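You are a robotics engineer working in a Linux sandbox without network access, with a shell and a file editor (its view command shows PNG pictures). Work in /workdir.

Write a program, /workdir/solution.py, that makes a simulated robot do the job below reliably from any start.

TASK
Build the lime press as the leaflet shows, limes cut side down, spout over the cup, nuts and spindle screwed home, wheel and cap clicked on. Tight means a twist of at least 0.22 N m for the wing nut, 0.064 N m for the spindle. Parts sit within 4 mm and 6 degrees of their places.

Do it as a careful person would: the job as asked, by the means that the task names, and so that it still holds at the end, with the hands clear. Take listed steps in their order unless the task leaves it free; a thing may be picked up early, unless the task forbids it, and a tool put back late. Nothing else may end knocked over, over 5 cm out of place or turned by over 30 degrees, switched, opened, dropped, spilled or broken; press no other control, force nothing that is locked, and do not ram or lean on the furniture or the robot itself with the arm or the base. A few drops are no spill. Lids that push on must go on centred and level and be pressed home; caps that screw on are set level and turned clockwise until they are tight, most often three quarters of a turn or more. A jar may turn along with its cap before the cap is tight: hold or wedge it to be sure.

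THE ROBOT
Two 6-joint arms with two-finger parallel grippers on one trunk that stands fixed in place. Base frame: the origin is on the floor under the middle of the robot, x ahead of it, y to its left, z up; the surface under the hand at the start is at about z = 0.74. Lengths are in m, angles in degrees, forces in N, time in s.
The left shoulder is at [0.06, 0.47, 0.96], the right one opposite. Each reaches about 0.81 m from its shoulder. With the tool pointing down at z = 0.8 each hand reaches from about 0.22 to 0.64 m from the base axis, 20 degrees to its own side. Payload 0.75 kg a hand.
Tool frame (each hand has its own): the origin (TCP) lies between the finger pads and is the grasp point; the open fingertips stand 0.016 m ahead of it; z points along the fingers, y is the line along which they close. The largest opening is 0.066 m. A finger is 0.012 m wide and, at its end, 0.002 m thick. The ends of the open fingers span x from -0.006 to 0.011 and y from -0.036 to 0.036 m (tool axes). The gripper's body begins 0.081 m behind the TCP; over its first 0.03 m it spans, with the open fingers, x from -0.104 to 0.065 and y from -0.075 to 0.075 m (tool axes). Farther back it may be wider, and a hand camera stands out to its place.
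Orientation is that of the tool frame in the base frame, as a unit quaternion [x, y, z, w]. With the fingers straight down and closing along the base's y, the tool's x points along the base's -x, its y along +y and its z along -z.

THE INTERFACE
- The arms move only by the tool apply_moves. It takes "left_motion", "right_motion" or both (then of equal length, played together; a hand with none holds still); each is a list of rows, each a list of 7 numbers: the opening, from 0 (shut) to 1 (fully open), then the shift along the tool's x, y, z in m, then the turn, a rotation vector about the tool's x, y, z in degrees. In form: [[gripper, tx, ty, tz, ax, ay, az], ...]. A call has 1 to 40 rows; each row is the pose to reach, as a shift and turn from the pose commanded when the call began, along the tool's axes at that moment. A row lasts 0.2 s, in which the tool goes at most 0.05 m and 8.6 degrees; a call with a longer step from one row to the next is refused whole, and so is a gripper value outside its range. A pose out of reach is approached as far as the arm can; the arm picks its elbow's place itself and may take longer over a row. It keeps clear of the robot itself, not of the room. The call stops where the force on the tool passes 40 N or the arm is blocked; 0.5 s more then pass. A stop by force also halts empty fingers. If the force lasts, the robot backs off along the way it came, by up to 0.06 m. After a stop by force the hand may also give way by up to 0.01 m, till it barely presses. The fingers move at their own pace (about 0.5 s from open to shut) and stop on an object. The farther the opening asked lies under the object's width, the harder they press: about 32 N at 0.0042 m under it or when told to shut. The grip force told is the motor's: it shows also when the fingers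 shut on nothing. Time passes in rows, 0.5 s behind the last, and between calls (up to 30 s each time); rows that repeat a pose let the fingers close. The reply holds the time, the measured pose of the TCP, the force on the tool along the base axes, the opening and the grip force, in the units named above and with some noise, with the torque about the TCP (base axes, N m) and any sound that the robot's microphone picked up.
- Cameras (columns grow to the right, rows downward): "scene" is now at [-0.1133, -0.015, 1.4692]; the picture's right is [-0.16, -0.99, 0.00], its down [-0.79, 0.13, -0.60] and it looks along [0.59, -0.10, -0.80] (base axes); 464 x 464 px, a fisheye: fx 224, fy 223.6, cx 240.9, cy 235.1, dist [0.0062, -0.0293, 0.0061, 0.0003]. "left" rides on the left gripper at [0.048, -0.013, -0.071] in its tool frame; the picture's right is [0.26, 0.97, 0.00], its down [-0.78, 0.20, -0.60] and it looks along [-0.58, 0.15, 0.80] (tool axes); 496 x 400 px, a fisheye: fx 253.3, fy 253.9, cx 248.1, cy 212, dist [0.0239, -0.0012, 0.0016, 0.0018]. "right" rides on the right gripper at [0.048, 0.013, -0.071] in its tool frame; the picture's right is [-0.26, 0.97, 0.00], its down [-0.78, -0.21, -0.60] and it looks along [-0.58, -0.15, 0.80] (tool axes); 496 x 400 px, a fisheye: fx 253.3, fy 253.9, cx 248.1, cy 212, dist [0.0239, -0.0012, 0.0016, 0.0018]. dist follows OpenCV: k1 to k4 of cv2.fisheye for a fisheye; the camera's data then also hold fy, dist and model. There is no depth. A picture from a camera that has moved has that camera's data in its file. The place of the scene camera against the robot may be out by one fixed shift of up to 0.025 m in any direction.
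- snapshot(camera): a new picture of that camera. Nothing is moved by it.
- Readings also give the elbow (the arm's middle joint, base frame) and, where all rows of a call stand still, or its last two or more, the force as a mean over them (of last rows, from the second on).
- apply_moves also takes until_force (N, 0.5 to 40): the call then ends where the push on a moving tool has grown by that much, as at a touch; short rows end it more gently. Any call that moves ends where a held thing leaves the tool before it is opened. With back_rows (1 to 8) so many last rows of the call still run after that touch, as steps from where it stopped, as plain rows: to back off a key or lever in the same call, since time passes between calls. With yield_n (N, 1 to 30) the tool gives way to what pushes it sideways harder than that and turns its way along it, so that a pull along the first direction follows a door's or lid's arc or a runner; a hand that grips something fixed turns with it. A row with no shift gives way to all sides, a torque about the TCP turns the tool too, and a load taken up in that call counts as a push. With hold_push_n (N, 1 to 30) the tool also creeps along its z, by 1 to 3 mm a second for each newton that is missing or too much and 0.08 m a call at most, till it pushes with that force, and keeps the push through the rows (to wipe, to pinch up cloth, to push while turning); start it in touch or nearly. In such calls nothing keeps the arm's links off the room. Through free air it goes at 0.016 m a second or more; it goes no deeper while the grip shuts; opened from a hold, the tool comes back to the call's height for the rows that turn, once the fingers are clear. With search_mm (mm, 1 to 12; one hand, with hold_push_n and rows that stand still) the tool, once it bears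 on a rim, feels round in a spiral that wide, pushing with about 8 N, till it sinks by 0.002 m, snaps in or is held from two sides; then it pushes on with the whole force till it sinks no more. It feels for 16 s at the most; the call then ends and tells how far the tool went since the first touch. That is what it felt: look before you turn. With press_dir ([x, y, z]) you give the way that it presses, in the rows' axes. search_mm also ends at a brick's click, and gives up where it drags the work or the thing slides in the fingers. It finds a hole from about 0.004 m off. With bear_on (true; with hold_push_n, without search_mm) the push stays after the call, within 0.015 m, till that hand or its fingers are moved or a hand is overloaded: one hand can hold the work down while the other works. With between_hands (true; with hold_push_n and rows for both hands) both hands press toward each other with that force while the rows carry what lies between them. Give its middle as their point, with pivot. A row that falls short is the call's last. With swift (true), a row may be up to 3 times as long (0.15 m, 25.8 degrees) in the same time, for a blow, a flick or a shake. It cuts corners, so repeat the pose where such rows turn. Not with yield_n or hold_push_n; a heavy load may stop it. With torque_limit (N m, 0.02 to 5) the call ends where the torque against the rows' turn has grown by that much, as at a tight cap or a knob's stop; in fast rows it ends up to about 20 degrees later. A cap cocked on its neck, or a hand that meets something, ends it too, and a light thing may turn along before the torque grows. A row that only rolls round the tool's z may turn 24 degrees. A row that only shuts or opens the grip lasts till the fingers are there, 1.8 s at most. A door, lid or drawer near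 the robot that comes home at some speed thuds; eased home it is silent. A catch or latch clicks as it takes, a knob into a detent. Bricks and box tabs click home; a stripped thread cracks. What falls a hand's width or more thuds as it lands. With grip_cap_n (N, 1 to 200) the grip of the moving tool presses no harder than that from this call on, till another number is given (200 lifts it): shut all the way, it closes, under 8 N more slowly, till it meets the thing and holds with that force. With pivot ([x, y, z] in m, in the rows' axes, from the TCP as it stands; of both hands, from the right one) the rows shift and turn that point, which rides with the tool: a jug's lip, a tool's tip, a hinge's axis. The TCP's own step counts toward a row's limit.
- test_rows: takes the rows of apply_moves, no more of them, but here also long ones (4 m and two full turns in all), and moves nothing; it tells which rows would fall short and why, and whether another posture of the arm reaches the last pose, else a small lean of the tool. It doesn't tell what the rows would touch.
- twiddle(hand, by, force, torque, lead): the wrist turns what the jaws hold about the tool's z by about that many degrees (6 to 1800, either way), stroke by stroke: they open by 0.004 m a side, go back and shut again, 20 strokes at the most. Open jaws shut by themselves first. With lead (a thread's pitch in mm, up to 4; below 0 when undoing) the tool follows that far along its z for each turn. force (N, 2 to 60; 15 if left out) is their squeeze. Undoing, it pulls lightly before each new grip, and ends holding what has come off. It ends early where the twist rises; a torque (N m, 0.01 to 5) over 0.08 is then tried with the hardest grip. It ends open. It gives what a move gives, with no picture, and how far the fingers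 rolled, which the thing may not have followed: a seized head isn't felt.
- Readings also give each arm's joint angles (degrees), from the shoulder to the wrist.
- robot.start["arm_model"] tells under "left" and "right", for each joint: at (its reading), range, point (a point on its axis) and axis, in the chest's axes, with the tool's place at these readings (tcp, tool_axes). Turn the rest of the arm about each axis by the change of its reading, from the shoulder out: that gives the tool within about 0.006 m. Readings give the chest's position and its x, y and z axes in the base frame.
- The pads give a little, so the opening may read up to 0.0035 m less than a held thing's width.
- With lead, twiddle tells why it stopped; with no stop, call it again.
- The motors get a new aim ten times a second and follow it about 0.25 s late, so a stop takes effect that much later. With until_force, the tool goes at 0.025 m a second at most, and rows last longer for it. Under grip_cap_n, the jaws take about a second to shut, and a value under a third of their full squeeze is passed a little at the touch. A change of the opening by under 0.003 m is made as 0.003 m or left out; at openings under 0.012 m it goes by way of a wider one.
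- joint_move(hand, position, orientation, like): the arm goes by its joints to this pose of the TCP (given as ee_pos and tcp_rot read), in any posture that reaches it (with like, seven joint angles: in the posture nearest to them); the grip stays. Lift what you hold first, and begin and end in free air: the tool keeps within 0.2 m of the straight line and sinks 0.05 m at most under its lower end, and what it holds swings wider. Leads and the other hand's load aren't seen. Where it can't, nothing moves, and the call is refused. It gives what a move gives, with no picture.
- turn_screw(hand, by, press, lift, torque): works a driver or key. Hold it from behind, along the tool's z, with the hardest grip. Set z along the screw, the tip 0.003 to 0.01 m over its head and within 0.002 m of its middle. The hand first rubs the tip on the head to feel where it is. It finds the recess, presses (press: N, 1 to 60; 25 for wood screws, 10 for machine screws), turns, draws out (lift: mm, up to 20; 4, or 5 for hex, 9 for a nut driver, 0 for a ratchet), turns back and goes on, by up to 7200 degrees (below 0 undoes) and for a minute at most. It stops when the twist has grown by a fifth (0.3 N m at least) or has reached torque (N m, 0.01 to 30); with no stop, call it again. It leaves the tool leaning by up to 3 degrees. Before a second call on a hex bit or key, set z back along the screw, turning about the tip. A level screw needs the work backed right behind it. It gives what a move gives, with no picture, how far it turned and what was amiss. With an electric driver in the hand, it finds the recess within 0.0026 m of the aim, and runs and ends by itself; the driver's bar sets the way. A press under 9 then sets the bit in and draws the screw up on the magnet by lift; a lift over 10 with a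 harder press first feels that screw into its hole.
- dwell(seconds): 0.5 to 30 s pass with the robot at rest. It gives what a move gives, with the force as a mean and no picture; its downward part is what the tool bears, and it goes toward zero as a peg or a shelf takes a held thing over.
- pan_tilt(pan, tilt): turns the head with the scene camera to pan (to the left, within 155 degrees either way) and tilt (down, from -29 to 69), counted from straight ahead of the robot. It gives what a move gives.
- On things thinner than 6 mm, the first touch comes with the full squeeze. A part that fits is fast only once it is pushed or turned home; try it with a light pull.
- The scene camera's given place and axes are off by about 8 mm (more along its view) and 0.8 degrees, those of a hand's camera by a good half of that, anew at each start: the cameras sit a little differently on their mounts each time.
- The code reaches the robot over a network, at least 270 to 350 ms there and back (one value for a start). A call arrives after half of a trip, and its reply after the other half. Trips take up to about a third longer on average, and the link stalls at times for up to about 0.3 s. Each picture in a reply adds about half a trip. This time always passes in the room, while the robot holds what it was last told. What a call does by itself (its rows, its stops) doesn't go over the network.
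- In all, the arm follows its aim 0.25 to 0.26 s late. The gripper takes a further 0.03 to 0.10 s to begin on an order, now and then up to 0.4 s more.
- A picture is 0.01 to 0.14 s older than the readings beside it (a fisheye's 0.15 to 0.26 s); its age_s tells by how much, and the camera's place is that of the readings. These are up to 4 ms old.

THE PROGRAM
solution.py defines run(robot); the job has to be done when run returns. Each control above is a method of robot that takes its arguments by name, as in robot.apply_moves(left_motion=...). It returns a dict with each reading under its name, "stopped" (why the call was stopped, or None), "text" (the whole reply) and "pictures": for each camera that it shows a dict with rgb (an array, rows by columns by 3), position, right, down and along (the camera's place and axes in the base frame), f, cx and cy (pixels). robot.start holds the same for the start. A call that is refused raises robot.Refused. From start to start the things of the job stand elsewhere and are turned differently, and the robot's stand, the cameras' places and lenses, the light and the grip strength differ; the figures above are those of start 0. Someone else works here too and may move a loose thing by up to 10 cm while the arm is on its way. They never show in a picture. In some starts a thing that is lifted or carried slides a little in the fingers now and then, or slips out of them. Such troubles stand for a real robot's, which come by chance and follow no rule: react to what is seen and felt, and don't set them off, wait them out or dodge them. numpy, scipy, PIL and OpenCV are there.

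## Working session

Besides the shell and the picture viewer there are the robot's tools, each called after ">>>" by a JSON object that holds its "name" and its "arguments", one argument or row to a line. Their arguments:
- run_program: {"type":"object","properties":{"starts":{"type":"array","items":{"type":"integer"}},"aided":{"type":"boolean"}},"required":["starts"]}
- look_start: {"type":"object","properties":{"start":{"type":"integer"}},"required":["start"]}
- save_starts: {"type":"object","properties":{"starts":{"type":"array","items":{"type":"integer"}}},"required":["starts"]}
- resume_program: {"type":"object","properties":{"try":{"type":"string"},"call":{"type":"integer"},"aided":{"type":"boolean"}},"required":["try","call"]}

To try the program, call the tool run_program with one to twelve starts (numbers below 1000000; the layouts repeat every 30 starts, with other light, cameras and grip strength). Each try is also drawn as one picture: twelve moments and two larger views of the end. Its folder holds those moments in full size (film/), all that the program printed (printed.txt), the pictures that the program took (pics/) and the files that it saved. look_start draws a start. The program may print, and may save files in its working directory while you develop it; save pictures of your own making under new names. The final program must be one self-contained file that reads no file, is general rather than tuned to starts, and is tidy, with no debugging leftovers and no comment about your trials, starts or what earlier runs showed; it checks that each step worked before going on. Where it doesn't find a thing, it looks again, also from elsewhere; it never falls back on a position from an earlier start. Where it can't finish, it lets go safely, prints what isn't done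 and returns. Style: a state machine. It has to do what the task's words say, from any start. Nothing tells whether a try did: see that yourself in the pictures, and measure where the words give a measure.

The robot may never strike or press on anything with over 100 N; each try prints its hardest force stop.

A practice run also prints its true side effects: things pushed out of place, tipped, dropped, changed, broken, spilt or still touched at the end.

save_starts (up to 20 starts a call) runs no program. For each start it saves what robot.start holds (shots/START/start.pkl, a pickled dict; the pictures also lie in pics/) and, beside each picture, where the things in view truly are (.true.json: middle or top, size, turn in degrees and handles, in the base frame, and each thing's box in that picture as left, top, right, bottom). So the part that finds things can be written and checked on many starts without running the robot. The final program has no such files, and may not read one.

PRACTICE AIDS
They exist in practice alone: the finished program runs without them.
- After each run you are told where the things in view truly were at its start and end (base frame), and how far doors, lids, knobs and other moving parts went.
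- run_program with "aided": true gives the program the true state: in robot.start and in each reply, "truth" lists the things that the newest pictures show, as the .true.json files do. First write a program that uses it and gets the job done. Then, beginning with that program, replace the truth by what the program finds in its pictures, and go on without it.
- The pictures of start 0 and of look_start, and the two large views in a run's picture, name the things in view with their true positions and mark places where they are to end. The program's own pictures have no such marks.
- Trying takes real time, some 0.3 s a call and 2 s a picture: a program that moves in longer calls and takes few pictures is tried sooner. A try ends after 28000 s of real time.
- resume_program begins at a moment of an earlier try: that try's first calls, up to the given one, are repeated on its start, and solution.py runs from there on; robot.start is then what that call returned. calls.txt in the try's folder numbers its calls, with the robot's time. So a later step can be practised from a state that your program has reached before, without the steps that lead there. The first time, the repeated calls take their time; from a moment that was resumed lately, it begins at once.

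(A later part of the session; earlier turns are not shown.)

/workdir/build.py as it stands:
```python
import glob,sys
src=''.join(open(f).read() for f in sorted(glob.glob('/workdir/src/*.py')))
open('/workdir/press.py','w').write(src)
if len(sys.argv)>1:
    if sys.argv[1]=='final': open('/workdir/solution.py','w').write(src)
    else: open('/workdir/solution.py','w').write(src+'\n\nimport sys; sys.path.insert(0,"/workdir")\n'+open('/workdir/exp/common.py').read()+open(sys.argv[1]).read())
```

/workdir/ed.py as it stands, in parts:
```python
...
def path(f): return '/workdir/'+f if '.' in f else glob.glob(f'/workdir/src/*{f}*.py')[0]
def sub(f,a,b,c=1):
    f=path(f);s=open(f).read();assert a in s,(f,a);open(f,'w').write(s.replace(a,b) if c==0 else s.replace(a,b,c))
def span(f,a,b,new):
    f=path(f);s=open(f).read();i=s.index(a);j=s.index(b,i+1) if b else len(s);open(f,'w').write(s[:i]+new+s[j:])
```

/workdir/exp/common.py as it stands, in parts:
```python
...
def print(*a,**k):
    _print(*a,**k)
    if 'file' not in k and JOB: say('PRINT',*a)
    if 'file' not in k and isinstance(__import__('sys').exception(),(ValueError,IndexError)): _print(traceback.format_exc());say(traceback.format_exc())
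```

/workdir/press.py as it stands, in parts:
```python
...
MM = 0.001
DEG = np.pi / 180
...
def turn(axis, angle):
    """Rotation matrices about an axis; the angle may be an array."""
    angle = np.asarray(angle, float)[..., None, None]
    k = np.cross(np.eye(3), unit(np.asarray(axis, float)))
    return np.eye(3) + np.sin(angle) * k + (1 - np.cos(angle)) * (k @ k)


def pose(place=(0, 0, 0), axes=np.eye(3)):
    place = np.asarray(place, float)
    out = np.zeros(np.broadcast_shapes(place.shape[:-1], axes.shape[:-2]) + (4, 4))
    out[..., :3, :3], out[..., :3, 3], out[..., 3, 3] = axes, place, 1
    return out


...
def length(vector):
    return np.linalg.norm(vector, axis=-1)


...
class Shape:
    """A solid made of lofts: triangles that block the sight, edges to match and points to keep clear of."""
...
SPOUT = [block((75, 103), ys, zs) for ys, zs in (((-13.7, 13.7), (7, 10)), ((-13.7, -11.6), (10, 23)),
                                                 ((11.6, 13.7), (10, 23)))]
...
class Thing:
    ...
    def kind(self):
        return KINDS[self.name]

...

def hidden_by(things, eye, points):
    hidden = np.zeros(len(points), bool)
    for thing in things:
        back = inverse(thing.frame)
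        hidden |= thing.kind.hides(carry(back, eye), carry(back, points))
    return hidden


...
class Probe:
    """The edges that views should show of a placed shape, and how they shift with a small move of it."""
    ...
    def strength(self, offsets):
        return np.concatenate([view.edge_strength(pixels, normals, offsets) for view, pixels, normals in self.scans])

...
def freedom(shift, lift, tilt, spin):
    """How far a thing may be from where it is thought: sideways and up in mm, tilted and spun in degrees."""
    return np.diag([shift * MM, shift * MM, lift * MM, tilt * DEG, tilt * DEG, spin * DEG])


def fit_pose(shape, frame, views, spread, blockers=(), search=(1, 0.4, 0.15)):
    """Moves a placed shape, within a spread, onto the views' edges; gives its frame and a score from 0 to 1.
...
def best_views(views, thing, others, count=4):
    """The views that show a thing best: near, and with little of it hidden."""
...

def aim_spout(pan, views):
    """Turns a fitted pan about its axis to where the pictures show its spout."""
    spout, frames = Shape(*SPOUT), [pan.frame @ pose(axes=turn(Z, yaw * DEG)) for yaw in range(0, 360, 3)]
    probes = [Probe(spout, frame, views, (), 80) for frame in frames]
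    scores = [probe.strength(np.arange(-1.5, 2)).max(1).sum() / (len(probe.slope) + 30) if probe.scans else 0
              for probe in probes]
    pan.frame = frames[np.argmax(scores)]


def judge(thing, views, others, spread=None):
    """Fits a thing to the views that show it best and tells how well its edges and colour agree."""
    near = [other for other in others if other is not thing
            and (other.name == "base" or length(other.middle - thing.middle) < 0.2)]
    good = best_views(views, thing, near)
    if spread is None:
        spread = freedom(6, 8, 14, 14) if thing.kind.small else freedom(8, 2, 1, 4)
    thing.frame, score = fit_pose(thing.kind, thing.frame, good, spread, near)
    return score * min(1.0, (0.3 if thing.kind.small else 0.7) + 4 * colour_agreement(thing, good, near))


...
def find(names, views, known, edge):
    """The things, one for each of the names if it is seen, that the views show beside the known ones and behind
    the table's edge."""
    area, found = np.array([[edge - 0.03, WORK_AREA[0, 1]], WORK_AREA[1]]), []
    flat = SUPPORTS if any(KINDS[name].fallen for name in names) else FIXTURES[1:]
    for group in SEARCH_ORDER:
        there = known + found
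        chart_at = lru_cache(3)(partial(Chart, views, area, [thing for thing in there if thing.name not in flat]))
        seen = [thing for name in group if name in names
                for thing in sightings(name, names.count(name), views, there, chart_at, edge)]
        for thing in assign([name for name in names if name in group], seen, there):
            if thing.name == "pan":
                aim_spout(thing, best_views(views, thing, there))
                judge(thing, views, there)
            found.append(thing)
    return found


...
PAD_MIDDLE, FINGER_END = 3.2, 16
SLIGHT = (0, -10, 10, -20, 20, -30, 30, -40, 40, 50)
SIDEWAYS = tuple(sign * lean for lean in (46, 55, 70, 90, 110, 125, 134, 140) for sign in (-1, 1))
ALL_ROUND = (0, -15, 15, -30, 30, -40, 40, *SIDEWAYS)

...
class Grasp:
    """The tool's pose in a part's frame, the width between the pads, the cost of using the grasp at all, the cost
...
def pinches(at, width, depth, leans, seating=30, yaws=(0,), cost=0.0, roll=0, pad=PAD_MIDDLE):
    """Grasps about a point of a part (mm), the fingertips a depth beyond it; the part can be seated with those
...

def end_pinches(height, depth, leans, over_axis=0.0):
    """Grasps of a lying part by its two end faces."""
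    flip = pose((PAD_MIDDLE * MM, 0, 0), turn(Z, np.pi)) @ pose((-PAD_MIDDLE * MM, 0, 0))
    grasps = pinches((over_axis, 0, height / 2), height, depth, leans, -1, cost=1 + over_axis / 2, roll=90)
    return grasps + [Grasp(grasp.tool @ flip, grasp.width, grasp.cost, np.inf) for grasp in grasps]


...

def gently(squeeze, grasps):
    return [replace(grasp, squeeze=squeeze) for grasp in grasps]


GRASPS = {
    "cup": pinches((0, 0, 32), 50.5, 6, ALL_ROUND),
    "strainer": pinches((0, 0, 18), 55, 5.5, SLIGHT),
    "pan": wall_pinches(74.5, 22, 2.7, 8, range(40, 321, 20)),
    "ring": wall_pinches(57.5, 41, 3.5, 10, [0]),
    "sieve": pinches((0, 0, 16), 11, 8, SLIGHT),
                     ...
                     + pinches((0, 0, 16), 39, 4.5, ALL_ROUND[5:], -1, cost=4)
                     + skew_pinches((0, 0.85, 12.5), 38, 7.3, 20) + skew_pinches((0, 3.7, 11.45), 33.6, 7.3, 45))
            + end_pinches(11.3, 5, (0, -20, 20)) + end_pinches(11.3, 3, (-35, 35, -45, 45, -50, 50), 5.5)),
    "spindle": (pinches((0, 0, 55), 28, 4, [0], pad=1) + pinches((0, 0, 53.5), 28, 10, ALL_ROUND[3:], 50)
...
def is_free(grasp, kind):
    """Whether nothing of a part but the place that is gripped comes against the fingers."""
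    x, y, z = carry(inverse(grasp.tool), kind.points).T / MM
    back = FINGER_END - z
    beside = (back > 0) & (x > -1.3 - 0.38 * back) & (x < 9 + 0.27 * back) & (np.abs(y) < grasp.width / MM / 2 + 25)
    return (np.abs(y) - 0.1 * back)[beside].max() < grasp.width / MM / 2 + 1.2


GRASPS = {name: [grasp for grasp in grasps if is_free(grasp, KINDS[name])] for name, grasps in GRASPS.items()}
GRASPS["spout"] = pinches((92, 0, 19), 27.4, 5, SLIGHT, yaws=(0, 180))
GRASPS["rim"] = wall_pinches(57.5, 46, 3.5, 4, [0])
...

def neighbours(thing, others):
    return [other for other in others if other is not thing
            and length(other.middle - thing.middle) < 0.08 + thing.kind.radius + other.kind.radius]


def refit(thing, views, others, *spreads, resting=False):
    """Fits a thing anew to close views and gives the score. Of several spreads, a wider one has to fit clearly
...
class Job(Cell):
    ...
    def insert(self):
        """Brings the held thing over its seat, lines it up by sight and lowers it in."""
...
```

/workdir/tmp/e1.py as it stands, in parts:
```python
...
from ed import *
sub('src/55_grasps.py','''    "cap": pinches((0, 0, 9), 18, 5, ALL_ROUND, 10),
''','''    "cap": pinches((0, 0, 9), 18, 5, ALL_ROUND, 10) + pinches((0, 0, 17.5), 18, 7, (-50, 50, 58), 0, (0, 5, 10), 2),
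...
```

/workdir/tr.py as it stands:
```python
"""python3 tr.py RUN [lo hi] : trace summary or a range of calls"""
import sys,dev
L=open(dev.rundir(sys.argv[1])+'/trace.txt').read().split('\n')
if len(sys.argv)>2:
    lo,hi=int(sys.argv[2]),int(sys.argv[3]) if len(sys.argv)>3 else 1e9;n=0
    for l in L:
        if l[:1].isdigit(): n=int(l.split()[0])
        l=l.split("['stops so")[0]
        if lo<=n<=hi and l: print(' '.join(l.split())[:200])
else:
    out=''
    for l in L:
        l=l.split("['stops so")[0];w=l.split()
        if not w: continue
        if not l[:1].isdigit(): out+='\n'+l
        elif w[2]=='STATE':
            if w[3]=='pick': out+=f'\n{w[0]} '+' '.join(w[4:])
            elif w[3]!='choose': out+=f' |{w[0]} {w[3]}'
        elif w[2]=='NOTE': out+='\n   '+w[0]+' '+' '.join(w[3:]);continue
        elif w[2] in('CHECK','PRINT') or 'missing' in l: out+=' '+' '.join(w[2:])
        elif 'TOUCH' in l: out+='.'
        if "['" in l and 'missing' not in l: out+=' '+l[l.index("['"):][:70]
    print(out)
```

```bash
cd /workdir && python3 tr.py 044.68 247 258 | cut -c1-150;  python3 tr.py 044.76 176 207 | cut -c1-150; python3 fitview.py 044.68 247,250,252 pan 0.3; cp tmp/a.png tmp/b.png; python3 fitview.py 044.76 187,189,193 pan 0.3; python3 -c "
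import cv2,numpy as np
cv2.imwrite('tmp/a.png',np.vstack([cv2.imread('tmp/b.png'),cv2.imread('tmp/a.png')]))"
```

```text
247 597s/802 fit pan [245, 247] 0.44 [ 0.2 -0.2 0. ] [0.2 0.1 0.1] 0.2s
247 597s/802 fit pan [245, 247] 0.44 [-0. -0. -0.] [-0. -0. -0.] 0.1s
247 597s/803 fit base [245, 247] 0.42 [-0.1 0.2 0.1] [ 0.1 -0. -0.1] 0.4s
247 597s/803 fit pan [245, 247] 0.44 [0. 0. 0.] [0. 0. 0.] 0.2s
247 597s/803 CHECK pan [-0.5 -0.9 0.8] [-0.1 0. -4.2] False
247 597s/803 STATE choose
247 597s/803 STATE turn_pan left pan seat None
248 605s/806 l 20 [497.8 155. 956.2] err [ 0.2 -0.2 1.5] [-0. -0. -0.2] F [ 14.7 -10.3 1.2] op66.0
249 605s/807 fit pan [249] 0.51 [-0.5 -0.2 0.1] [-0. 0. -0.] 0.1s
250 609s/808 l 9 [520.3 142.9 861.2] err [ 0. 0.1 -1.8] [ 0. -0.3 0. ] F [ 0.8 -0.6 3. ] op40.8
251 609s/810 fit pan [249, 251] 0.47 [-0.1 -0. 0. ] [ 0. -0. -0.] 0.1s
252 611s/810 l 2 [520.4 142.8 857.1] err [-1.2 -0.1 -2.9] [ 0.1 -0.5 0. ] F [-6.4 3.2 1.9] op40.8
253 613s/811 l 5 [520.4 142.8 841.1] err [ 1.3 0.3 -0.2] [-0.1 0.4 -0.3] F [-4.5 2.8 2.2] op40.8
254 614s/812 l 1 [520.4 142.8 841.1] err [-0.7 0. 0.1] [-0. -0.2 -0.2] F [-0.1 1.3 2. ] op40.8
255 616s/812 l 3 TOUCH [520.4 142.8 837.1] err [ 0.1 -0. 0.2] [-0. -0.1 0.1] F [ 2.8 -1.5 3. ] op40.8
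256 617s/813 l open 0.0 -> 0.0 sq19 moved [0.1 0. 0.4]
256 617s/813 PRINT turn_pan: the pan isn't gripped
256 617s/813 STATE recover left pan seat w27 lean0
257 619s/814 l open 7.0 -> 6.0 sq0 moved [0.3 0.2 0.7]
258 620s/814 l 4 [520. 143.3 865.8] err [0.4 0.1 0.3] [ 0. 0.1 -0.1] F [-0.3 -0.5 -4.7] op6.0
258 620s/814 STATE choose
258 620s/814 STATE search
176 448s/742 l 2 [525.5 163.9 848. ] err [ 0.7 -0.2 1.7] [-0. -0. 0.1] F [ 1.3 -2.5 0. ] op2.3
177 450s/743 l 1 [525.5 163.9 845. ] err [0.3 1.9 0.1] [-0.1 -0. -0.1] F [-1.5 0. -0.9] op2.7
178 451s/744 l 1 [525.5 163.9 845. ] err [0.5 1.1 0.7] [ 0. 0.1 -0.1] F [ 7.6 -3.8 -3.8] op2.7
179 452s/745 l 1 [525.5 163.9 845. ] err [ 0.2 -1. 3.8] [ 0.3 0.2 -0.1] F [ 16.1 -10.8 -4.2] op2.7
180 454s/746 l 2 [525.5 163.9 845. ] err [ 0.1 -0.2 1.6] [0.2 0.2 0.1] F [11.8 -7.9 -4.2] op2.7
181 456s/748 l 4 TOUCH [525.5 163.9 836.5] err [-0.2 -0.5 -2.6] [0.2 0.1 0.2] F [-1.2 0.1 1. ] op2.3
182 456s/749 fit HELD pan [182] 0.41 [1.2 2.4 6.4] [-3.2 4.9 -0.8] 0.1s
183 458s/750 l 1 TOUCH [525.5 163.9 835.5] err [-0.1 -0.5 -3. ] [0.2 0.1 0.2] F [ 1.1 -0.5 1.1] op2.3
184 459s/751 l open 9.7 -> 8.7 sq0 moved [-0. -0.5 4.3]
185 462s/752 l 4 [524.5 164.1 865.2] err [ 0.5 -0.4 -0.8] [ 0.2 0.1 -0.1] F [ 1.7 -1. -3.7] op8.7
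185 462s/752 STATE check left pan seat w3 lean0
186 467s/754 l 16 [391.6 258.5 952.2] err [ 0.5 -0.5 -2. ] [ 0.1 -0.5 0.2] F [ 8.4 -5. 0.5] op65.7
188 472s/758 l 15 [325.4 206.3 930.5] err [-0. 0.5 -0.6] [ 0.2 -0. 0.1] F [ 0.3 -1.1 3.2] op65.7
189 472s/759 fit pan [187, 189] 0.41 [-0.5 1.6 -6.9] [-0.2 7.8 0.7] 0.2s
189 472s/760 fit pan [187, 189] 0.41 [ 0. 0. -0.1] [0. 0.1 0. ] 0.1s
189 472s/760 fit base [187, 189] 0.47 [-0.9 -0.3 0.3] [0.1 0.2 0.2] 0.3s
189 472s/761 fit pan [187, 189] 0.41 [ 0.1 0. -0.1] [0.1 0.2 0. ] 0.2s
189 472s/761 CHECK pan [2.5 1.4 1. ] [ 0.4 -0.6 0.1] False
189 472s/761 STATE choose
189 472s/761 STATE turn_pan left pan seat None
190 479s/763 l 19 [510.9 110.6 956.1] err [-0.1 0.7 0.1] [ 0.1 -0. -0.1] F [ 13.7 -11.5 2. ] op65.7
191 479s/764 fit pan [191] 0.41 [-1.3 0.3 0.5] [-0.6 -0.6 0.1] 0.1s
192 483s/766 l 9 [530.8 133.7 861.1] err [-1. 1.6 -3.5] [-0. -0.2 -0.3] F [ 1.5 -1. 4.2] op41.0
193 483s/766 fit pan [191, 193] 0.41 [-0.2 0.1 0.5] [ 0. -0. 0.] 0.1s
194 485s/767 l 2 [530.6 133.5 857.5] err [ 0.1 -0.1 0.1] [ 0. 0.2 -0. ] F [11.8 -8.9 -1. ] op41.0
195 488s/768 l 5 [530.4 133.4 839.8] err [-0.6 -0. -1.6] [-0.3 -0.1 -0.1] F [ 1.3 -0.1 3.2] op41.0
196 489s/769 l 3 TOUCH [530.4 133.3 835.8] err [ 1.4 -0.8 1.6] [ 0. 0.3 -0.1] F [-1.2 0.4 1.2] op41.0
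197 491s/769 l open 0.0 -> 0.0 sq17 moved [-0.3 0. 0.2]
197 491s/769 PRINT turn_pan: the pan isn't gripped
197 491s/769 STATE recover left pan seat w27 lean10
198 492s/770 l open 7.0 -> 6.1 sq0 moved [ 0.1 -0.1 0.2]
199 494s/770 l 4 [529.3 133.2 863.6] err [ 1.2 -0.2 1.8] [0.3 0.5 0. ] F [ 1.3 -0.5 -4.7] op6.1
199 494s/770 STATE choose
199 494s/770 STATE search
200 498s/772 l 10 [455.5 209.7 953.6] err [-0.7 -1. 0.4] [0.2 0.1 0.1] F [ 9.9 -6. -0.5] op65.7
202 503s/775 l 14 [494.4 228.1 945.1] err [-0.8 -0.6 -1. ] [-0.1 -0.2 0.1] F [ 1.5 -0.8 3.4] op65.7
203 503s/776 STATE locate
203 503s/776 [('rack', np.float64(0.3)), ('nut', np.float64(0.3)), ('pan', 0.0)] missing []
203 503s/776 STATE choose
203 503s/776 STATE check left pan seat None
204 508s/778 l 15 [390.9 259. 960.5] err [0.4 0.2 0.5] [-0.2 -0.1 0.1] F [ 8.2 -5.4 1.5] op65.7
206 513s/781 l 15 [324.7 206.8 938.7] err [0.7 0.4 0.9] [0.1 0. 0.3] F [ 0.9 -0.9 3.5] op65.7
207 513s/782 fit pan [205, 207] 0.43 [-0. 0.3 0.1] [ 0.1 0.6 -0.2] 0.1s
207 513s/783 fit pan [205, 207] 0.42 [-0. 0. 0.] [-0. -0. -0.1] 0.1s
207 513s/783 fit base [205, 207] 0.50 [ 0.2 0.1 -0. ] [0.1 0.1 0.1] 0.3s
207 513s/783 fit pan [205, 207] 0.43 [0. 0. 0.] [-0. -0. -0.] 0.2s
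207 513s/783 CHECK pan [ 1.7 1. -0.1] [ 0.4 -0.1 0.6] True
207 513s/783 STATE choose
207 513s/785 STATE pick left ring seat w4 lean0
```

View /workdir/tmp/a.png

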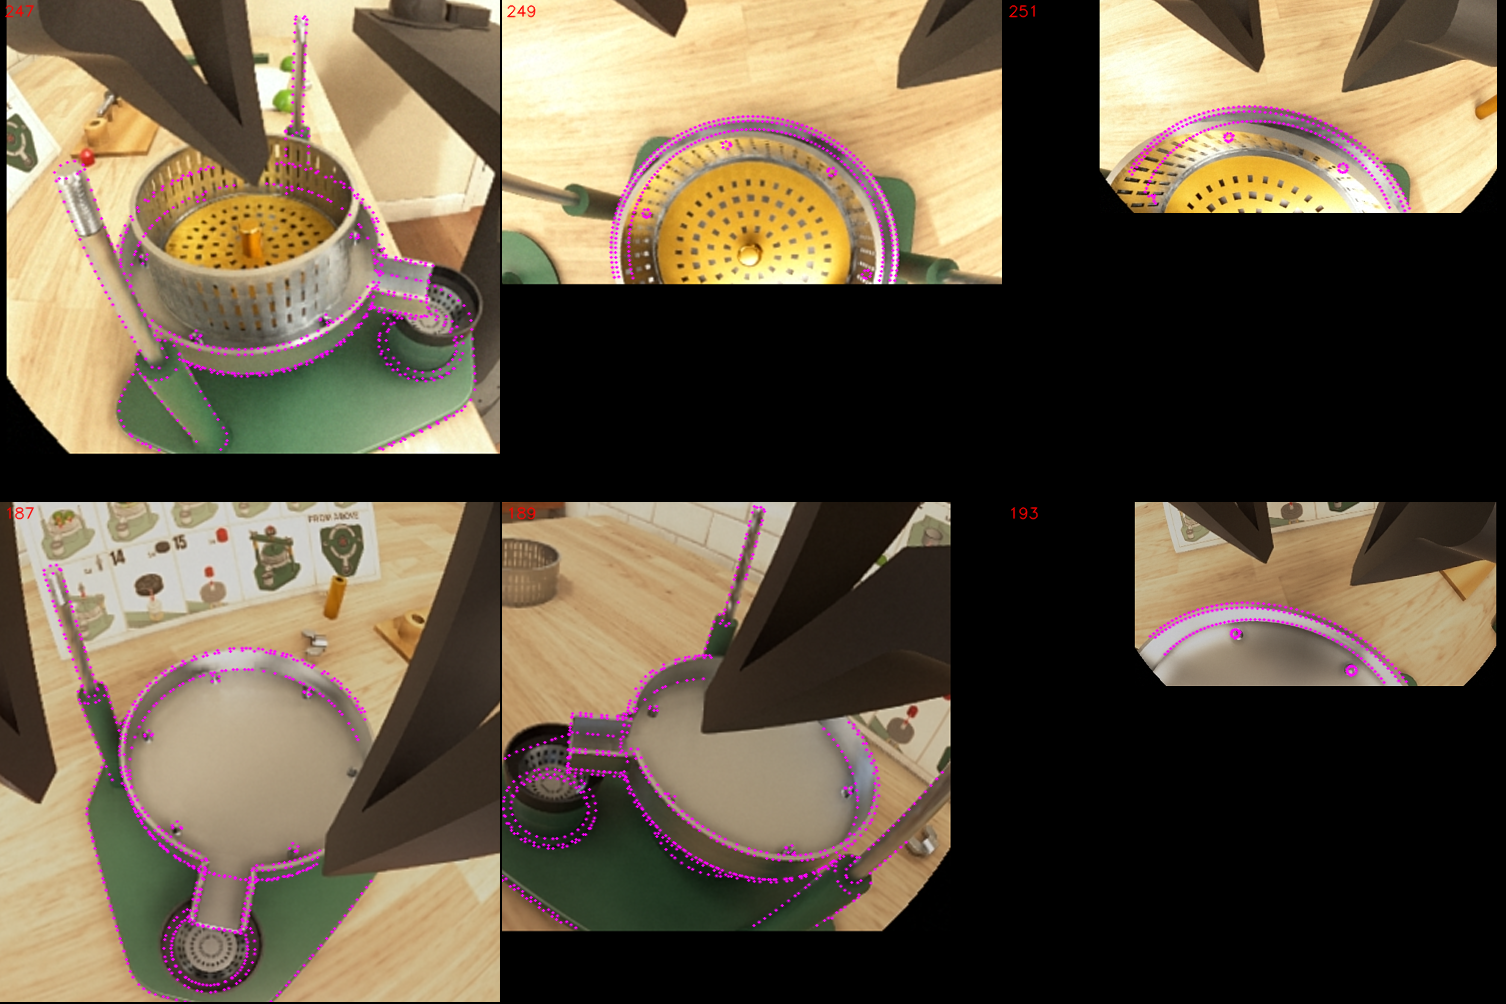

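```bash
cd /workdir && sed -n 284,312p src/80_job.py; cat ed.py; python3 - <<'EOF'
from press import *
print({k:len(v) for k,v in GRASPS.items()})
from collections import Counter
print(Counter((round(g.width/MM,1),g.cost) for g in GRASPS['nut']))
EOF
grep -n "rocks\|levelled\|\.rests\|settle(" src/*.py | cut -c1-170
```

```text
        up = (Z - tool[2, 1] * tool[:3, 1]) / (1 - tool[2, 1] ** 2)
        over = (thing.points[:, 2].max() - carry(tool, FINGER_END * MM * Z)[2] + 0.01) * up
        terrain, q = self.terrain(thing), arm.solve(tool)[None]
        gap = max(np.linspace(TIGHT_GAP, FINGER_GAP, 4), key=lambda gap: min(
            gap, (terrain.room(arm, q, hand_points(opening_for(grasp, gap)))[0] + 2) * MM))
        spin, aloft, fits = (0.3, 0.08, 1) if thing.name == "pan" else (8, 0, 2)
        spreads = [freedom(8, 2, 0.5, spin), freedom(8, 4, 8, spin)][:fits]
        arm.grip, arm.snapped = 1.0, False
        self.travel(arm, self.beside(arm, shifted(tool, over), 0.015, aloft))
        views = [arm.look()]
        if refit(thing, views, self.things, *spreads, resting=True) < SEEN:
            thing.frame = planned
        arm.grip = opening_for(grasp, gap) / FULL_OPENING
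        self.go(arm, shifted(tool, over + (thing.frame - planned)[:3, 3] * [1, 1, 0]), rest=3, level_first=True)
        views.append(arm.look())
        spreads = [freedom(3, 2.5, 0.5, spin), freedom(4, 4, 6, spin)][:fits]
        if refit(thing, views, self.things, *spreads, resting=True) < SEEN:
            thing.frame = planned
            raise Lost(thing)
        tool = shifted(thing.frame @ hold, shift)
        if rocks(thing):
            tool = tool if grasp.width > 36 * MM else levelled(thing) @ hold
            tool = shifted(tool, max(abs(tool[2, 1]) * arm.opening / 2 - 5 * MM, -1.2 * MM) * Z)
        self.ease(arm, tool, [over[2] / MM - 4], max(gap - 2.5 * MM - length(shift), 1 * MM), 0.004, up)
        self.ease(arm, tool, [4], 1.3 * MM, 0.004, up)
        self.touch(arm, tool)
        if length((arm.tool - tool)[:3, 3]) > (6.5 + 2 * self.mishaps[arm, grasp]) * MM:
            raise Blocked(arm, f"doesn't get round the {thing.name}")
        return tool
import glob
def path(f): return '/workdir/'+f if '.' in f else glob.glob(f'/workdir/src/*{f}*.py')[0]
def sub(f,a,b,c=1):
    f=path(f);s=open(f).read();assert a in s,(f,a);open(f,'w').write(s.replace(a,b) if c==0 else s.replace(a,b,c))
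def span(f,a,b,new):
    f=path(f);s=open(f).read();i=s.index(a);j=s.index(b,i+1) if b else len(s);open(f,'w').write(s[:i]+new+s[j:])
{'cup': 23, 'strainer': 10, 'pan': 283, 'ring': 14, 'sieve': 10, 'lime': 8, 'plate': 10, 'sleeve': 58, 'crossbar': 10, 'washer': 7, 'nut': 112, 'spindle': 77, 'wheel': 10, 'cap': 32, 'spout': 20, 'rim': 20}
Counter({(38.0, 3): 24, (33.6, 3): 24, (39.0, 0.0): 23, (39.0, 4): 18, (11.3, 3.75): 12, (16.9, 0.0): 7, (11.3, 1.0): 4})
src/16_parts.py:23:        self.rests, self.falls = ([turn(Y, tilt * DEG) for tilt in tilts] for tilts in ((0, *rests), falls))
src/16_parts.py:27:        self.rests, self.falls, self.fallen = self.rests + self.falls, [], True
src/50_find.py:153:    for rest in kind.rests:
src/50_find.py:170:    for rest in kind.rests:
src/50_find.py:187:    if len(kind.rests) > 1:
src/60_plan.py:193:    for rest in kind.rests[thing.name == "spindle":]:
src/70_cell.py:9:def levelled(thing):
src/70_cell.py:11:    ups = (np.array(thing.kind.rests)[:, 2] @ symmetries(thing.name)[:, :3, :3]).reshape(-1, 3) @ thing.frame[:3, :3].T
src/70_cell.py:18:def settle(thing, others):
src/70_cell.py:20:    thing.frame = levelled(thing)
src/70_cell.py:24:def rocks(thing):
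src/70_cell.py:42:        rolls = (0, -19, 19) if rocks(thing) else (0, 25, 50) if thing.name == "nut" else (0,)
src/70_cell.py:43:        trials[:1] = [(levelled(thing) @ pose(axes=turn(Z, roll * DEG)), spreads[0], 0) for roll in rolls]
src/70_cell.py:57:              (whole, levelled(base), spread, loose)]
src/80_job.py:202:            settle(thing, self.things)
src/80_job.py:235:        settle(thing, self.things)
src/80_job.py:304:        if rocks(thing):
src/80_job.py:305:            tool = tool if grasp.width > 36 * MM else levelled(thing) @ hold
```

```bash
cd /workdir && cat src/10_arm.py | sed -n 1,225p; cat exp/common.py
```

```text
# ---------------------------------------------------------------- arms

UPPER_ARM = np.array([0.05955, 0, 0.3])
FOREARM = 0.3
HAND = 0.1997
FULL_OPENING, FULL_SQUEEZE = 0.066, 200
JOINT_LOW = np.array([-120, -100, 22, -130, 6, -170]) * DEG
JOINT_HIGH = np.array([120, 71, 172, 130, 122, 170]) * DEG
WRIST_REACH = 0.585
BEARING, STIFFNESS = 9, 0.9 / MM
STICKING = np.array([0.12, 0.74, 0.37, 0.1, 0.19, 0.15]) * DEG
DROOP = np.array([(0, 0.1, 0, 0, 0.07, 0), (0, 0.165, 0.135, 1, 0.7, 0)]) * DEG


def chain(shoulder, q):
    """Elbow, wrist, joint axes and tool pose for joint angles q (..., 6)."""
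    q = np.moveaxis(np.asarray(q), -1, 0)
    waist = turn(Z, q[0])
    elbow = shoulder + waist @ turn(Y, q[1]) @ UPPER_ARM
    fore = waist @ turn(Y, q[1] + q[2])
    wrist = elbow + FOREARM * fore[..., 2]
    rolled = fore @ turn(Z, q[3])
    tool = rolled @ turn(Y, q[4]) @ turn(Z, q[5])
    axes = np.stack([waist[..., 2], waist[..., 1], waist[..., 1],
                     fore[..., 2], rolled[..., 1], tool[..., 2]], -2)
    return elbow, wrist, axes, pose(wrist + HAND * tool[..., 2], tool)


def joints_for(shoulder, tool):
    """Joint angles for tool poses, with the elbow up and the wrist bent down; NaN where they are out of reach."""
    wrist = tool[..., :3, 3] - HAND * tool[..., :3, 2] - shoulder
    upper, bend = length(UPPER_ARM), np.arctan2(UPPER_ARM[0], UPPER_ARM[2])
    cosine = (length(wrist) ** 2 - upper ** 2 - FOREARM ** 2) / (2 * upper * FOREARM)
    fold = np.arccos(np.where(np.abs(cosine) <= 1, cosine, np.nan))
    waist = bearing(wrist)
    lift = (np.arctan2(length(wrist[..., :2]), wrist[..., 2]) - bend
            - np.arctan2(FOREARM * np.sin(fold), upper + FOREARM * np.cos(fold)))
    m = np.swapaxes(turn(Z, waist) @ turn(Y, lift + fold + bend), -1, -2) @ tool[..., :3, :3]
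    return np.stack([waist, lift, fold + bend, np.arctan2(m[..., 1, 2], m[..., 0, 2]),
                     np.arccos(np.clip(m[..., 2, 2], -1, 1)), np.arctan2(m[..., 2, 1], -m[..., 2, 0])], -1)


def joint_margin(q):
    """Angle left to the nearest joint limit, the stretched elbow or the straight wrist."""
    return np.nan_to_num(np.minimum(q - JOINT_LOW, JOINT_HIGH - q).min(-1), nan=-1)


def jacobian(shoulder, q):
    elbow, wrist, axes, tool = chain(shoulder, q)
    pivots = np.array([shoulder, shoulder, elbow, wrist, wrist, wrist])
    return np.hstack([np.cross(axes, tool[:3, 3] - pivots), axes]).T


def weight_torques(shoulder, q):
    """Rough torque of the arm's own weight about each joint."""
    elbow, wrist, axes, tool = chain(shoulder, q)
    hand = wrist + 0.1 * tool[..., :3, 2]
    at_wrist = 6.0 * (hand - wrist)
    at_elbow = 6.0 * (hand - elbow) + 4.4 * (wrist - elbow)
    at_shoulder = at_elbow + 17.0 * (elbow - shoulder)
    levers = np.stack([at_shoulder, at_shoulder, at_elbow, at_wrist, at_wrist, at_wrist], -2)
    return (axes * np.cross(levers, -Z)).sum(-1)


class Arm:
    """One arm. Poses are true ones: the motors' offsets and their friction are allowed for."""

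    def __init__(self, robot, side):
        self.robot, self.side = robot, side
        self.sign = 1 if side == "left" else -1
        self.shoulder = np.array(robot.start["chest position"]) + [0.06, 0.47 * self.sign, 0]
        self.reading_signs = np.array([-self.sign, 1, 1, -self.sign, 1, -self.sign])
        self.offset, self.sag = np.zeros(6), np.zeros(6)
        self.take_reading(robot.start)
        picture = robot.start["pictures"][side]
        self.mount = inverse(self.tool) @ given_camera(picture)
        self.aim = self.motor.copy()
        self.wanted = self.motor.copy()
        self.heading = np.zeros(6)
        self.learnt_lag = np.zeros(6)
        self.grip, self.snapped, self.adrift, self.snags = 1.0, False, True, []

    def take_reading(self, reply):
        """Merges the joint, elbow and tool readings into the motors' angles."""
        self.reply = reply
        read = {name: np.array(reply[f"{self.side}_{name}"])
                for name in ("joint angles", "ee_pos", "tcp_rot", "elbow", "opening", "grip_force", "contact_force")}
        q = np.delete(read["joint angles"], 2) * DEG * self.reading_signs
        elbow, _, axes, tool = chain(self.shoulder, q)
        spin = rotation_vector(Rotation.from_quat(read["tcp_rot"]).as_matrix() @ tool[:3, :3].T)
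        elbow_slope = np.cross(axes, elbow - self.shoulder).T * [1, 1, 0, 0, 0, 0]
        slope = np.vstack([jacobian(self.shoulder, q), elbow_slope, np.eye(6)])
        miss = np.concatenate([read["ee_pos"] - tool[:3, 3], spin, read["elbow"] - elbow, np.zeros(6)])
        noise = np.repeat([0.1 * MM, 0.05 * DEG, 0.2 * MM, 0.04 * DEG, 0.04 * DEG], 3)
        self.motor = q + np.linalg.lstsq(slope / noise[:, None], miss / noise, rcond=None)[0]
        self.opening, self.squeeze = float(read["opening"]), float(read["grip_force"])
        self.force = read["contact_force"]

    def true_angles(self, motor):
        return motor + self.offset + self.sag * weight_torques(self.shoulder, motor)

    def motor_angles(self, q):
        return q - self.offset - self.sag * weight_torques(self.shoulder, q - self.offset)

    def tool_at(self, q):
        return chain(self.shoulder, q)[3]

    @property
    def q(self):
        return self.true_angles(self.motor)

    @property
    def tool(self):
        return self.tool_at(self.q)

    @property
    def intended(self):
        return self.tool_at(self.true_angles(self.wanted))

    def solve(self, tool):
        return joints_for(self.shoulder, tool)

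    def lag(self, motor, heading):
        """How far the joints stay from their aim after moving the given way."""
        return DROOP[0] + DROOP[1] * weight_torques(self.shoulder, motor) + self.learnt_lag - heading * STICKING

    def play(self, rows, **options):
        """One call of rows; returns why the robot stopped or fell short, or None."""
        self.take_reading(self.robot.apply_moves(**{f"{self.side}_motion": rows}, **options))
        self.listen(self.reply)
        stopped = self.reply["stopped"] or ("out of reach" if "out of reach" in self.reply["text"] else None)
        if stopped:
            self.lose_aim()
        return stopped

    def listen(self, reply):
        self.snapped = self.snapped or any(sound in str(reply.get("heard")) for sound in ("snap", "click"))

    def send(self, aims, **options):
        """Plays motor aims as rows."""
        tools = self.tool_at(np.array([self.aim, *aims]))
        steps = np.concatenate([tools[:1], *[between(a, b, 0.048, 8.4 * DEG) for a, b in zip(tools, tools[1:])]])
        for first in range(0, len(steps) - 1, 40):
            if stopped := self.play(self.rows(steps[first], steps[first + 1:first + 41]), **options):
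                return stopped
        self.aim = aims[-1]
        return None

    def rows(self, start, tools):
        steps = inverse(start) @ tools
        turns = rotation_vector(steps[:, :3, :3]) / DEG
        return np.column_stack([np.full(len(steps), self.grip), steps[:, :3, 3], turns]).tolist()

    def lose_aim(self):
        """After a stop the robot aims at about where it is."""
        self.wanted, self.heading, self.adrift = self.motor.copy(), np.zeros(6), True
        self.aim = self.motor - self.lag(self.motor, self.heading)

    def relax(self):
        """Takes the push off by aiming at where the arm is."""
        self.wanted, self.heading = self.motor.copy(), np.zeros(6)
        self.send([self.motor - self.lag(self.motor, self.heading)] * 2)

    def aims_for(self, path):
        """Motor aims that make the joints pass through the true angles of a path."""
        aims = []
        for motor in self.motor_angles(np.asarray(path)):
            self.heading = np.clip(self.heading + (motor - self.wanted) / (0.05 * DEG), -1, 1)
            self.wanted = motor
            aims.append(motor - self.lag(motor, self.heading))
        return aims

    def follow(self, path, rest=1, free=True, **options):
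        """Moves through true joint angles. A move in free air begins where the arm is, not where it was meant to
        be, and the lag at its end is learnt."""
        if free:
            self.wanted = self.motor.copy()
        aims = self.aims_for(path)
        stopped = self.send(aims + aims[-1:] * rest, **options)
        if free and rest and not stopped and self.force[2] < BEARING:
            miss = np.clip(self.motor - self.wanted, -0.6 * DEG, 0.6 * DEG)
            self.learnt_lag = np.clip(self.learnt_lag + 0.25 * miss, -0.8 * DEG, 0.8 * DEG)
            self.wanted = self.motor.copy()
        return stopped

    def line(self, start, goal, step=0.02, level_first=False):
        """True joint angles along the straight way between tool poses, or first across and then down."""
        stops = [start, shifted(goal, (start - goal)[2, 3] * Z), goal] if level_first else [start, goal]
        path = self.solve(np.concatenate([between(a, b, step) for a, b in zip(stops, stops[1:])]))
        if joint_margin(path).min() < -3 * DEG:
            raise Failed(f"the {self.side} arm can't reach")
        return path

    def jump(self, q):
        """Goes by the joints to true angles; afterwards the aim is known exactly."""
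        self.heading, self.adrift = np.zeros(6), False
        aim = self.motor_angles(q) - self.lag(q, self.heading)
        tool = self.tool_at(aim)
        like = np.insert(aim * self.reading_signs / DEG, 2, 0)
        self.take_reading(self.robot.joint_move(
            hand=self.side, position=tool[:3, 3].tolist(),
            orientation=Rotation.from_matrix(tool[:3, :3]).as_quat().tolist(), like=like.tolist()))
        self.aim, self.wanted = aim, self.motor.copy()

    def roll(self, angle, step, advance=0.0, **options):
        """Sets the fingers, advances along the hand's axis and turns about it."""
        angles = np.linspace(0, angle, int(abs(angle) / step) + 2)[0 if advance else 1:]
        rows = [[self.grip] + [0] * 6] + [[self.grip, 0, 0, advance, 0, 0, float(angle / DEG)] for angle in angles]
        self.aim, self.wanted = (self.solve(self.tool_at(q) @ pose(advance * Z)) + [0, 0, 0, 0, 0, angle]
                                 for q in (self.aim, self.wanted))
        return self.play(rows, **options)

    def set_opening(self, width, rest=2, **options):
        self.grip = float(np.clip(width / FULL_OPENING, 0, 1))
        self.send([self.aim] * rest, **options)

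    def shut(self, force=FULL_SQUEEZE):
        self.set_opening(0, grip_cap_n=force)

    def look(self):
        reply = self.robot.snapshot(camera=self.side)
        self.listen(reply)
        return View(reply["pictures"][self.side], self)
# ---- practice harness
import dev,time,pickle,os,json,traceback
np.set_printoptions(precision=1,suppress=True,linewidth=200)
T0=time.time();TR=open('trace.txt','w');JOB=None;FITS=open('fits.pkl','wb')
def say(*a):
    r=JOB.robot;print(f'{r.n} {max(x.reply["clock"] for x in JOB.arms):.0f}s/{time.time()-T0:.0f}',*a,file=TR,flush=True)
def sounds(arm):
    return [l for l in arm.reply['text'].split('\n') if l and not l.startswith(('left','right','clock','chest','head','stops so'))]
_look=Arm.look
def look(arm):
    v=_look(arm);v.n=JOB.robot.n;return v
Arm.look=look
_refit=refit
def refit(thing,views,others,*spread,**kw):
    f0=thing.frame;t0=time.process_time();s=_refit(thing,views,others,*spread,**kw);T=views[-1].tool
    d=carry(thing.frame,thing.kind.middle)-carry(f0,thing.kind.middle);r=rotation_vector(thing.frame[:3,:3]@f0[:3,:3].T)
    held=thing is JOB.held
    say('   fit','HELD' if held else '',thing.name,[v.n for v in views],f'{s:.2f}',T[:3,:3].T@d*1e3,T[:3,:3].T@r/DEG,f'{time.process_time()-t0:.1f}s')
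    pickle.dump(dict(name=thing.name,held=held,views=[(v.n,v.frame,v.tool,v.opening,v.arm.side,v.arm.mount) for v in views],start=f0,frame=thing.frame,score=s,spread=spread,others=[(o.name,o.frame) for o in others if o is not thing]),FITS);FITS.flush()
    return s
_fit_press=fit_press
def fit_press(press,views,loose,spread):
    thing=press[0];f0=thing.frame;t0=time.process_time();frame,s=_fit_press(press,views,loose,spread);T=views[-1].tool
    d=carry(frame,thing.kind.middle)-carry(f0,thing.kind.middle);r=rotation_vector(frame[:3,:3]@f0[:3,:3].T)
    say('   fit','',thing.name,[v.n for v in views],f'{s:.2f}',T[:3,:3].T@d*1e3,T[:3,:3].T@r/DEG,f'{time.process_time()-t0:.1f}s')
    pickle.dump(dict(name=thing.name,held=False,views=[(v.n,v.frame,v.tool,v.opening,v.arm.side,v.arm.mount) for v in views],start=f0,frame=frame,score=s,spread=[spread],others=[(o.name,o.frame) for o in loose+press[1:]]),FITS);FITS.flush()
    return frame,s
_follow=Arm.follow
def follow(arm,path,rest=1,free=True,**kw):
    st=_follow(arm,path,rest,free,**kw);g=arm.tool_at(np.asarray(path)[-1]);e=inverse(g)@arm.tool
    say('  ',arm.side[0],len(path),'' if free else 'TOUCH',g[:3,3]*1e3,'err',e[:3,3]*1e3,rotation_vector(e[:3,:3])/DEG,'F',arm.force,f'op{arm.opening*1e3:.1f}',st or '',sounds(arm) or '')
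    return st
Arm.follow=follow
_open=Arm.set_opening
def set_opening(arm,w,*a,**kw):
    t=arm.tool;_open(arm,w,*a,**kw);say('  ',arm.side[0],f'open {w*1e3:.1f} -> {arm.opening*1e3:.1f} sq{arm.squeeze:.0f} moved',(inverse(t)@arm.tool)[:3,3]*1e3,sounds(arm) or '')
Arm.set_opening=set_opening
_roll=Arm.roll
def roll(arm,angle,step,advance=0.,**kw):
    q=arm.motor[5];st=_roll(arm,angle,step,advance,**kw);m=np.array(arm.reply[arm.side+'_moment'])
    say(f'   roll {angle/DEG:.0f}@{step/DEG:.0f} q6 {q/DEG:.0f}->{arm.motor[5]/DEG:.0f} z{(arm.tool[2,3]-TABLE)*1e3:.1f} Mz{m[2]:.2f} Fz{arm.force[2]:.1f} op{arm.opening*1e3:.1f}',(st or '')[:70],sounds(arm)[1 if st else 0:] or '');return st
Arm.roll=roll
def dump(job,state):
    class Pk(pickle.Pickler):
        def persistent_id(s,o):
            if o is job.robot: return 'robot'
            if isinstance(o,Seat): return ('seat',SEATS.index(o))
            if isinstance(o,Grasp): return next(('grasp',k,g.index(o)) for k,g in GRASPS.items() if o in g)
            if isinstance(o,(Arm,Thing,Transfer,Grasp,View,Lost,Failed)): return None
        def reducer_override(s,o):
            if isinstance(o,type) and o.__name__ in ('Arm','Thing','Transfer','Grasp','View'): return (dev.klass,(o.__name__,))
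            return NotImplemented
    d={k:v for k,v in job.__dict__.items() if k not in('views','trouble') and not callable(v)}
    Pk(open(f'ck_{job.robot.n}.pkl','wb')).dump((state.__name__ if state else None,d))
def restore(job,f):
    dev.CLASSES.update(Arm=Arm,Thing=Thing,Transfer=Transfer,Grasp=Grasp,View=View)
    class Un(pickle.Unpickler):
        def persistent_load(s,p): return job.robot if p=='robot' else SEATS[p[1]] if p[0]=='seat' else GRASPS[p[1]][p[2]]
    name,d=Un(open(f,'rb')).load();job.__dict__.update(d)
    for a in job.arms:
        a.snapped=False;a.__dict__.setdefault('snags',[])
        if a.learnt_lag.ndim==2: a.learnt_lag=np.zeros(6);a.adrift=True
        if 'clock' in job.robot.start: a.take_reading(job.robot.start)
    return getattr(job,name) if name else None
def begin(robot):
    global JOB
    cfg=json.load(open('/workdir/tmp/cfg.json'));robot=dev.Log(robot)
    if cfg.get('resume'):
        d=dev.rundir(cfg['resume'][0]);n=cfg['resume'][1]
        s0=pickle.load(open('/workdir/shots/0/start.pkl','rb'))
        now=robot.start;robot.start=s0;JOB=Job(robot);robot.start=now;robot.n=n
        state=restore(JOB,f'{d}/ck_{n}.pkl');JOB.troubles=0;JOB.__dict__.update(cfg.get('set',{}))
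        return JOB,getattr(JOB,cfg['state']) if 'state' in cfg else state,cfg
    JOB=Job(robot);return JOB,JOB.survey,cfg
def drive(job,state,stop=lambda job,state:False):
    while state and not stop(job,state):
        t=job.transfer;t0=time.process_time()
        say('STATE',state.__name__,*((t.arm.side,t.thing.name,'seat' if t.seat else 'stage',t.grasp and f'w{t.grasp.width*1e3:.0f} lean{angle_between(t.grasp.tool[:3,2],-Z)/DEG:.0f}') if t and state.__name__ not in('choose','drag','locate','search') else ()))
        try: name=state.__name__;state=job.step(state)
        except Exception: print(traceback.format_exc());say(traceback.format_exc());return None
        if name in('locate',): say([(t.name,round(t.score,2)) for t in job.things if t.score<.33],'missing',job.missing())
        if name=='centre': say('CENTRE',*[f'{t.name}{t.seat.offset(t,job.base)}' for t in job.things if t.name in NUDGES and t.seat])
        if name=='check' and state.__name__=='choose':
            off=inverse(t.seat.on(job.base)@t.end_turn)@t.thing.frame;say('CHECK',t.thing.name,off[:3,3]*1e3,rotation_vector(off[:3,:3])/DEG,bool(t.thing.seat))
        dump(job,state)
    return state
_print=print
def print(*a,**k):
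    _print(*a,**k)
    if 'file' not in k and JOB: say('PRINT',*a)
    if 'file' not in k and isinstance(__import__('sys').exception(),(ValueError,IndexError)): _print(traceback.format_exc());say(traceback.format_exc())
```

```bash
cd /workdir && cat dry2.py; python3 - <<'EOF'
from ed import *
# pan: sturdier spout search
span('50_find','def aim_spout','def judge','''def aim_spout(pan, views, others):
    """Turns a fitted pan about its axis to where the pictures show its spout; the whole pan's fit decides among
    the likeliest directions."""
    spout, frames = Shape(*SPOUT), pan.frame @ pose(axes=turn(Z, np.arange(0, 360, 3) * DEG))
    near, options = neighbours(pan, others), []
    probes = [Probe(spout, frame, views, near, 80) for frame in frames]
    scores = np.array([probe.strength(np.arange(-1.5, 2)).max(1).sum() / (len(probe.slope) + 30) if probe.scans else 0
                       for probe in probes])
    for _ in range(4):
        best = scores.argmax()
        frame, score = fit_pose(pan.kind, frames[best], views, freedom(1.5, 1, 0.5, 3), near)
        options.append((score + 0.3 * scores[best], frame))
        scores[(best + np.arange(-5, 6)) % len(scores)] = 0
    pan.frame = max(options, key=lambda option: option[0])[1]


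''')
sub('50_find','aim_spout(thing, best_views(views, thing, there))','aim_spout(thing, best_views(views, thing, there), there)')
sub('70_cell','aim_spout(pan, views)','aim_spout(pan, views, self.things)')
nb='''def neighbours(thing, others):
    return [other for other in others if other is not thing
            and length(other.middle - thing.middle) < 0.08 + thing.kind.radius + other.kind.radius]


'''
sub('70_cell',nb,'')
sub('40_fit','def hidden_by',nb+'def hidden_by')
# grasps
span('55_grasps','def end_pinches','def gently','''def either_way(grasps):
    """Grasps, and the same ones with the hand turned half round."""
    flip = pose((PAD_MIDDLE * MM, 0, 0), turn(Z, np.pi)) @ pose((-PAD_MIDDLE * MM, 0, 0))
    return grasps + [replace(grasp, tool=grasp.tool @ flip) for grasp in grasps]


def end_pinches(height, depth, leans, over_axis=0.0):
    """Grasps of a lying part by its two end faces."""
    return either_way(pinches((over_axis, 0, height / 2), height, depth, leans, -1, cost=1 + over_axis / 2, roll=90))


def skew_pinches(at, width, depth, skew, leans, cost):
    """Grasps of a part that are turned to either side of square."""
    frames = [pose(np.array(at) * [1, side, 1] * MM, turn(X, side * skew * DEG)) for side in (1, -1)]
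    square = pinches((0, 0, 0), width, depth, [sign * lean for lean in leans for sign in (-1, 1)])
    return [Grasp(frame @ grasp.tool, width * MM, cost, np.inf) for frame in frames for grasp in square]


''')
sub('55_grasps','''                     + skew_pinches((0, 0.85, 12.5), 38, 7.3, 20) + skew_pinches((0, 3.7, 11.45), 33.6, 7.3, 45))
''','''                     + skew_pinches((0, 0.85, 12.5), 38, 7.3, 20, STEEP, 3)
                     + skew_pinches((0, 3.7, 11.45), 33.6, 7.3, 45, STEEP, 3))
            + skew_pinches((0, 15, 17.7), 9.9, 4.5, -15, (35, 45, 55), 1)
            + skew_pinches((0, 15.4, 19.3), 9.9, 4.5, -15, (70, 90), 2)
''')
sub('55_grasps','ALL_ROUND = (','STEEP = (40, 46, 55, 125, 134, 140)\nALL_ROUND = (')
sub('55_grasps','''    beside = (back > 0) & (x > -1.3 - 0.38 * back) & (x < 9 + 0.27 * back) & (np.abs(y) < grasp.width / MM / 2 + 25)
    return (np.abs(y) - 0.1 * back)[beside].max() < grasp.width / MM / 2 + 1.2
''','''    outward = np.abs(y) - grasp.width / MM / 2
    beside = (back > 0) & (x > -1.3 - 0.38 * back) & (x < 9 + 0.27 * back) & (outward < 10 + 0.44 * back)
    return (outward - 0.1 * back)[beside].max() < 1.2
''')
sub('55_grasps','pinches((92, 0, 19), 27.4, 5, SLIGHT, yaws=(0, 180))','either_way(pinches((92, 0, 19), 27.4, 5, SLIGHT))')
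EOF
cp press.py /tmp/press_old.py; python3 build.py; python3 - <<'EOF'
import sys; sys.path.insert(0,'/tmp')
from press import *
import press_old as O
print({k:(len(O.GRASPS[k]),len(v)) for k,v in GRASPS.items()})
from collections import Counter
print(Counter((round(g.width/MM,1),g.cost) for g in GRASPS['nut']))
EOF
```

```text
"""dry run of Job.choose with instantaneous transfers: python3 dry2.py "range(30)" [seed]"""
import off,det,press as P,numpy as np,sys,time,pickle,cv2,dry,ck
from press import *
class Dry(Job):
    def sight_spout(s,pan): pass
    def centre(s): s.nudges=0;return s.choose
    def search(s): raise SystemExit
    def finish(s): return None
    def drag(s):
        e=s.way[-1];s.line+=f' || {e[:2,3].round(2)} {bearing(e[:3,0])/DEG:.0f}'
        if s.rng: e=pose(e[:3,3]+[*s.rng.normal(0,.003,2),0],turn(Z,s.rng.normal(0,3)*DEG)@e[:3,:3])
        s.base.frame=e;s.way=None;s.Q={a.side:a.solve(parking(a)) for a in s.arms};return s.choose
    def pick(s):
        tr=s.transfer;th=tr.thing;a=tr.arm;terr=s.terrain(th)
        if tr.seat: tr.goal=tr.seat.on(s.base)@tr.end_turn
        t1=th.frame@tr.start_turn@tr.grasp.tool;t2=shifted(tr.goal,Z*(tr.seat.release*MM if tr.seat else 0))@tr.grasp.tool;hp=hand_points(opening_for(tr.grasp,TIGHT_GAP))
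        q1=a.solve(shifted(t1,Z*.04));route(a,s.Q[a.side],q1,s.terrain(),hp)
        q2=a.solve(shifted(t2,Z*(.03+((tr.seat.entry-tr.seat.release)*MM if tr.seat else 0))))
        route(a,q1,q2,terr,np.concatenate([hp,carry(inverse(tr.grasp.tool),th.kind.points[::4])]));s.Q[a.side]=q2
        rm=[terr.room(a,a.solve(t)[None],hand_points(opening_for(tr.grasp,g)))[0] for t,g in((t1,TIGHT_GAP),(t2,RELEASE_GAP))]
        early=s.next_seat() is SEATS[0] and not tr.seat
        cut=early and not (s.way is not None and swept(s.way,th.points).any()) and th.name!='cup'
        th.frame=tr.seat.on(s.base) if tr.seat else tr.goal;th.seat=tr.seat;s.n+=1
        ln=max(angle_between(t[:3,2],-Z)/DEG for t in(t1,t2))
        if early or ln>42 or min(rm)<2: s.line+=f' {"*"*cut}{th.name}{a.side[0].upper()}'+(f'{ln:.0f}' if ln>25 else '')+(f'!{min(rm)}' if min(rm)<4 else '')
        return s.choose
def run(k,seed=None):
    s=Dry(ck.R());s.arms,_=off.calibrated(off.survey_run(k));s.things=det.things(k);edge=pickle.load(open(f'tmp/det{k}.pkl','rb'))[1]
    s.rng=np.random.default_rng(seed*100+k) if seed else None;t0=time.time()
    if s.rng:
        for t in s.things: t.frame=shifted(t.frame,np.array([*s.rng.normal(0,.001,2),0]))
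    ys=np.concatenate([t.points[:,1] for t in s.things]);s.area=np.array([[edge,min(ys)],[0.76,max(ys)+.17]])
    miss=s.missing();s.line=f'{k}: missing {miss}' if miss else f'{k}:';s.n=0;s.Q={a.side:a.solve(parking(a)) for a in s.arms}
    for seat in SEATS[::-1]:
        if seat.name in miss: miss.remove(seat.name);s.things.append(Thing(seat.name,pose((0.1,0,-1)),seat=seat))
    state=s.choose
    try:
        while state: state=state()
    except Failed as e: s.line+=f' FAILED {e} {s.transfer and s.transfer.thing.name}';cv2.imwrite(f'tmp/dry{k}.png',dry.draw(s.things,None,None))
    print(s.line,s.n,f'{time.time()-t0:.0f}s',flush=True)
if __name__=='__main__':
    for k in eval(sys.argv[1]): run(k,int(sys.argv[2]) if len(sys.argv)>2 else None)
{'cup': (23, 23), 'strainer': (10, 10), 'pan': (283, 283), 'ring': (14, 14), 'sieve': (10, 10), 'lime': (8, 8), 'plate': (10, 10), 'sleeve': (58, 58), 'crossbar': (10, 10), 'washer': (7, 7), 'nut': (112, 132), 'spindle': (77, 77), 'wheel': (10, 10), 'cap': (32, 32), 'spout': (20, 20), 'rim': (20, 20)}
Counter({(38.0, 3): 24, (33.6, 3): 24, (39.0, 0.0): 23, (39.0, 4): 18, (9.9, 1): 12, (11.3, 3.75): 12, (9.9, 2): 8, (16.9, 0.0): 7, (11.3, 1.0): 4})
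```

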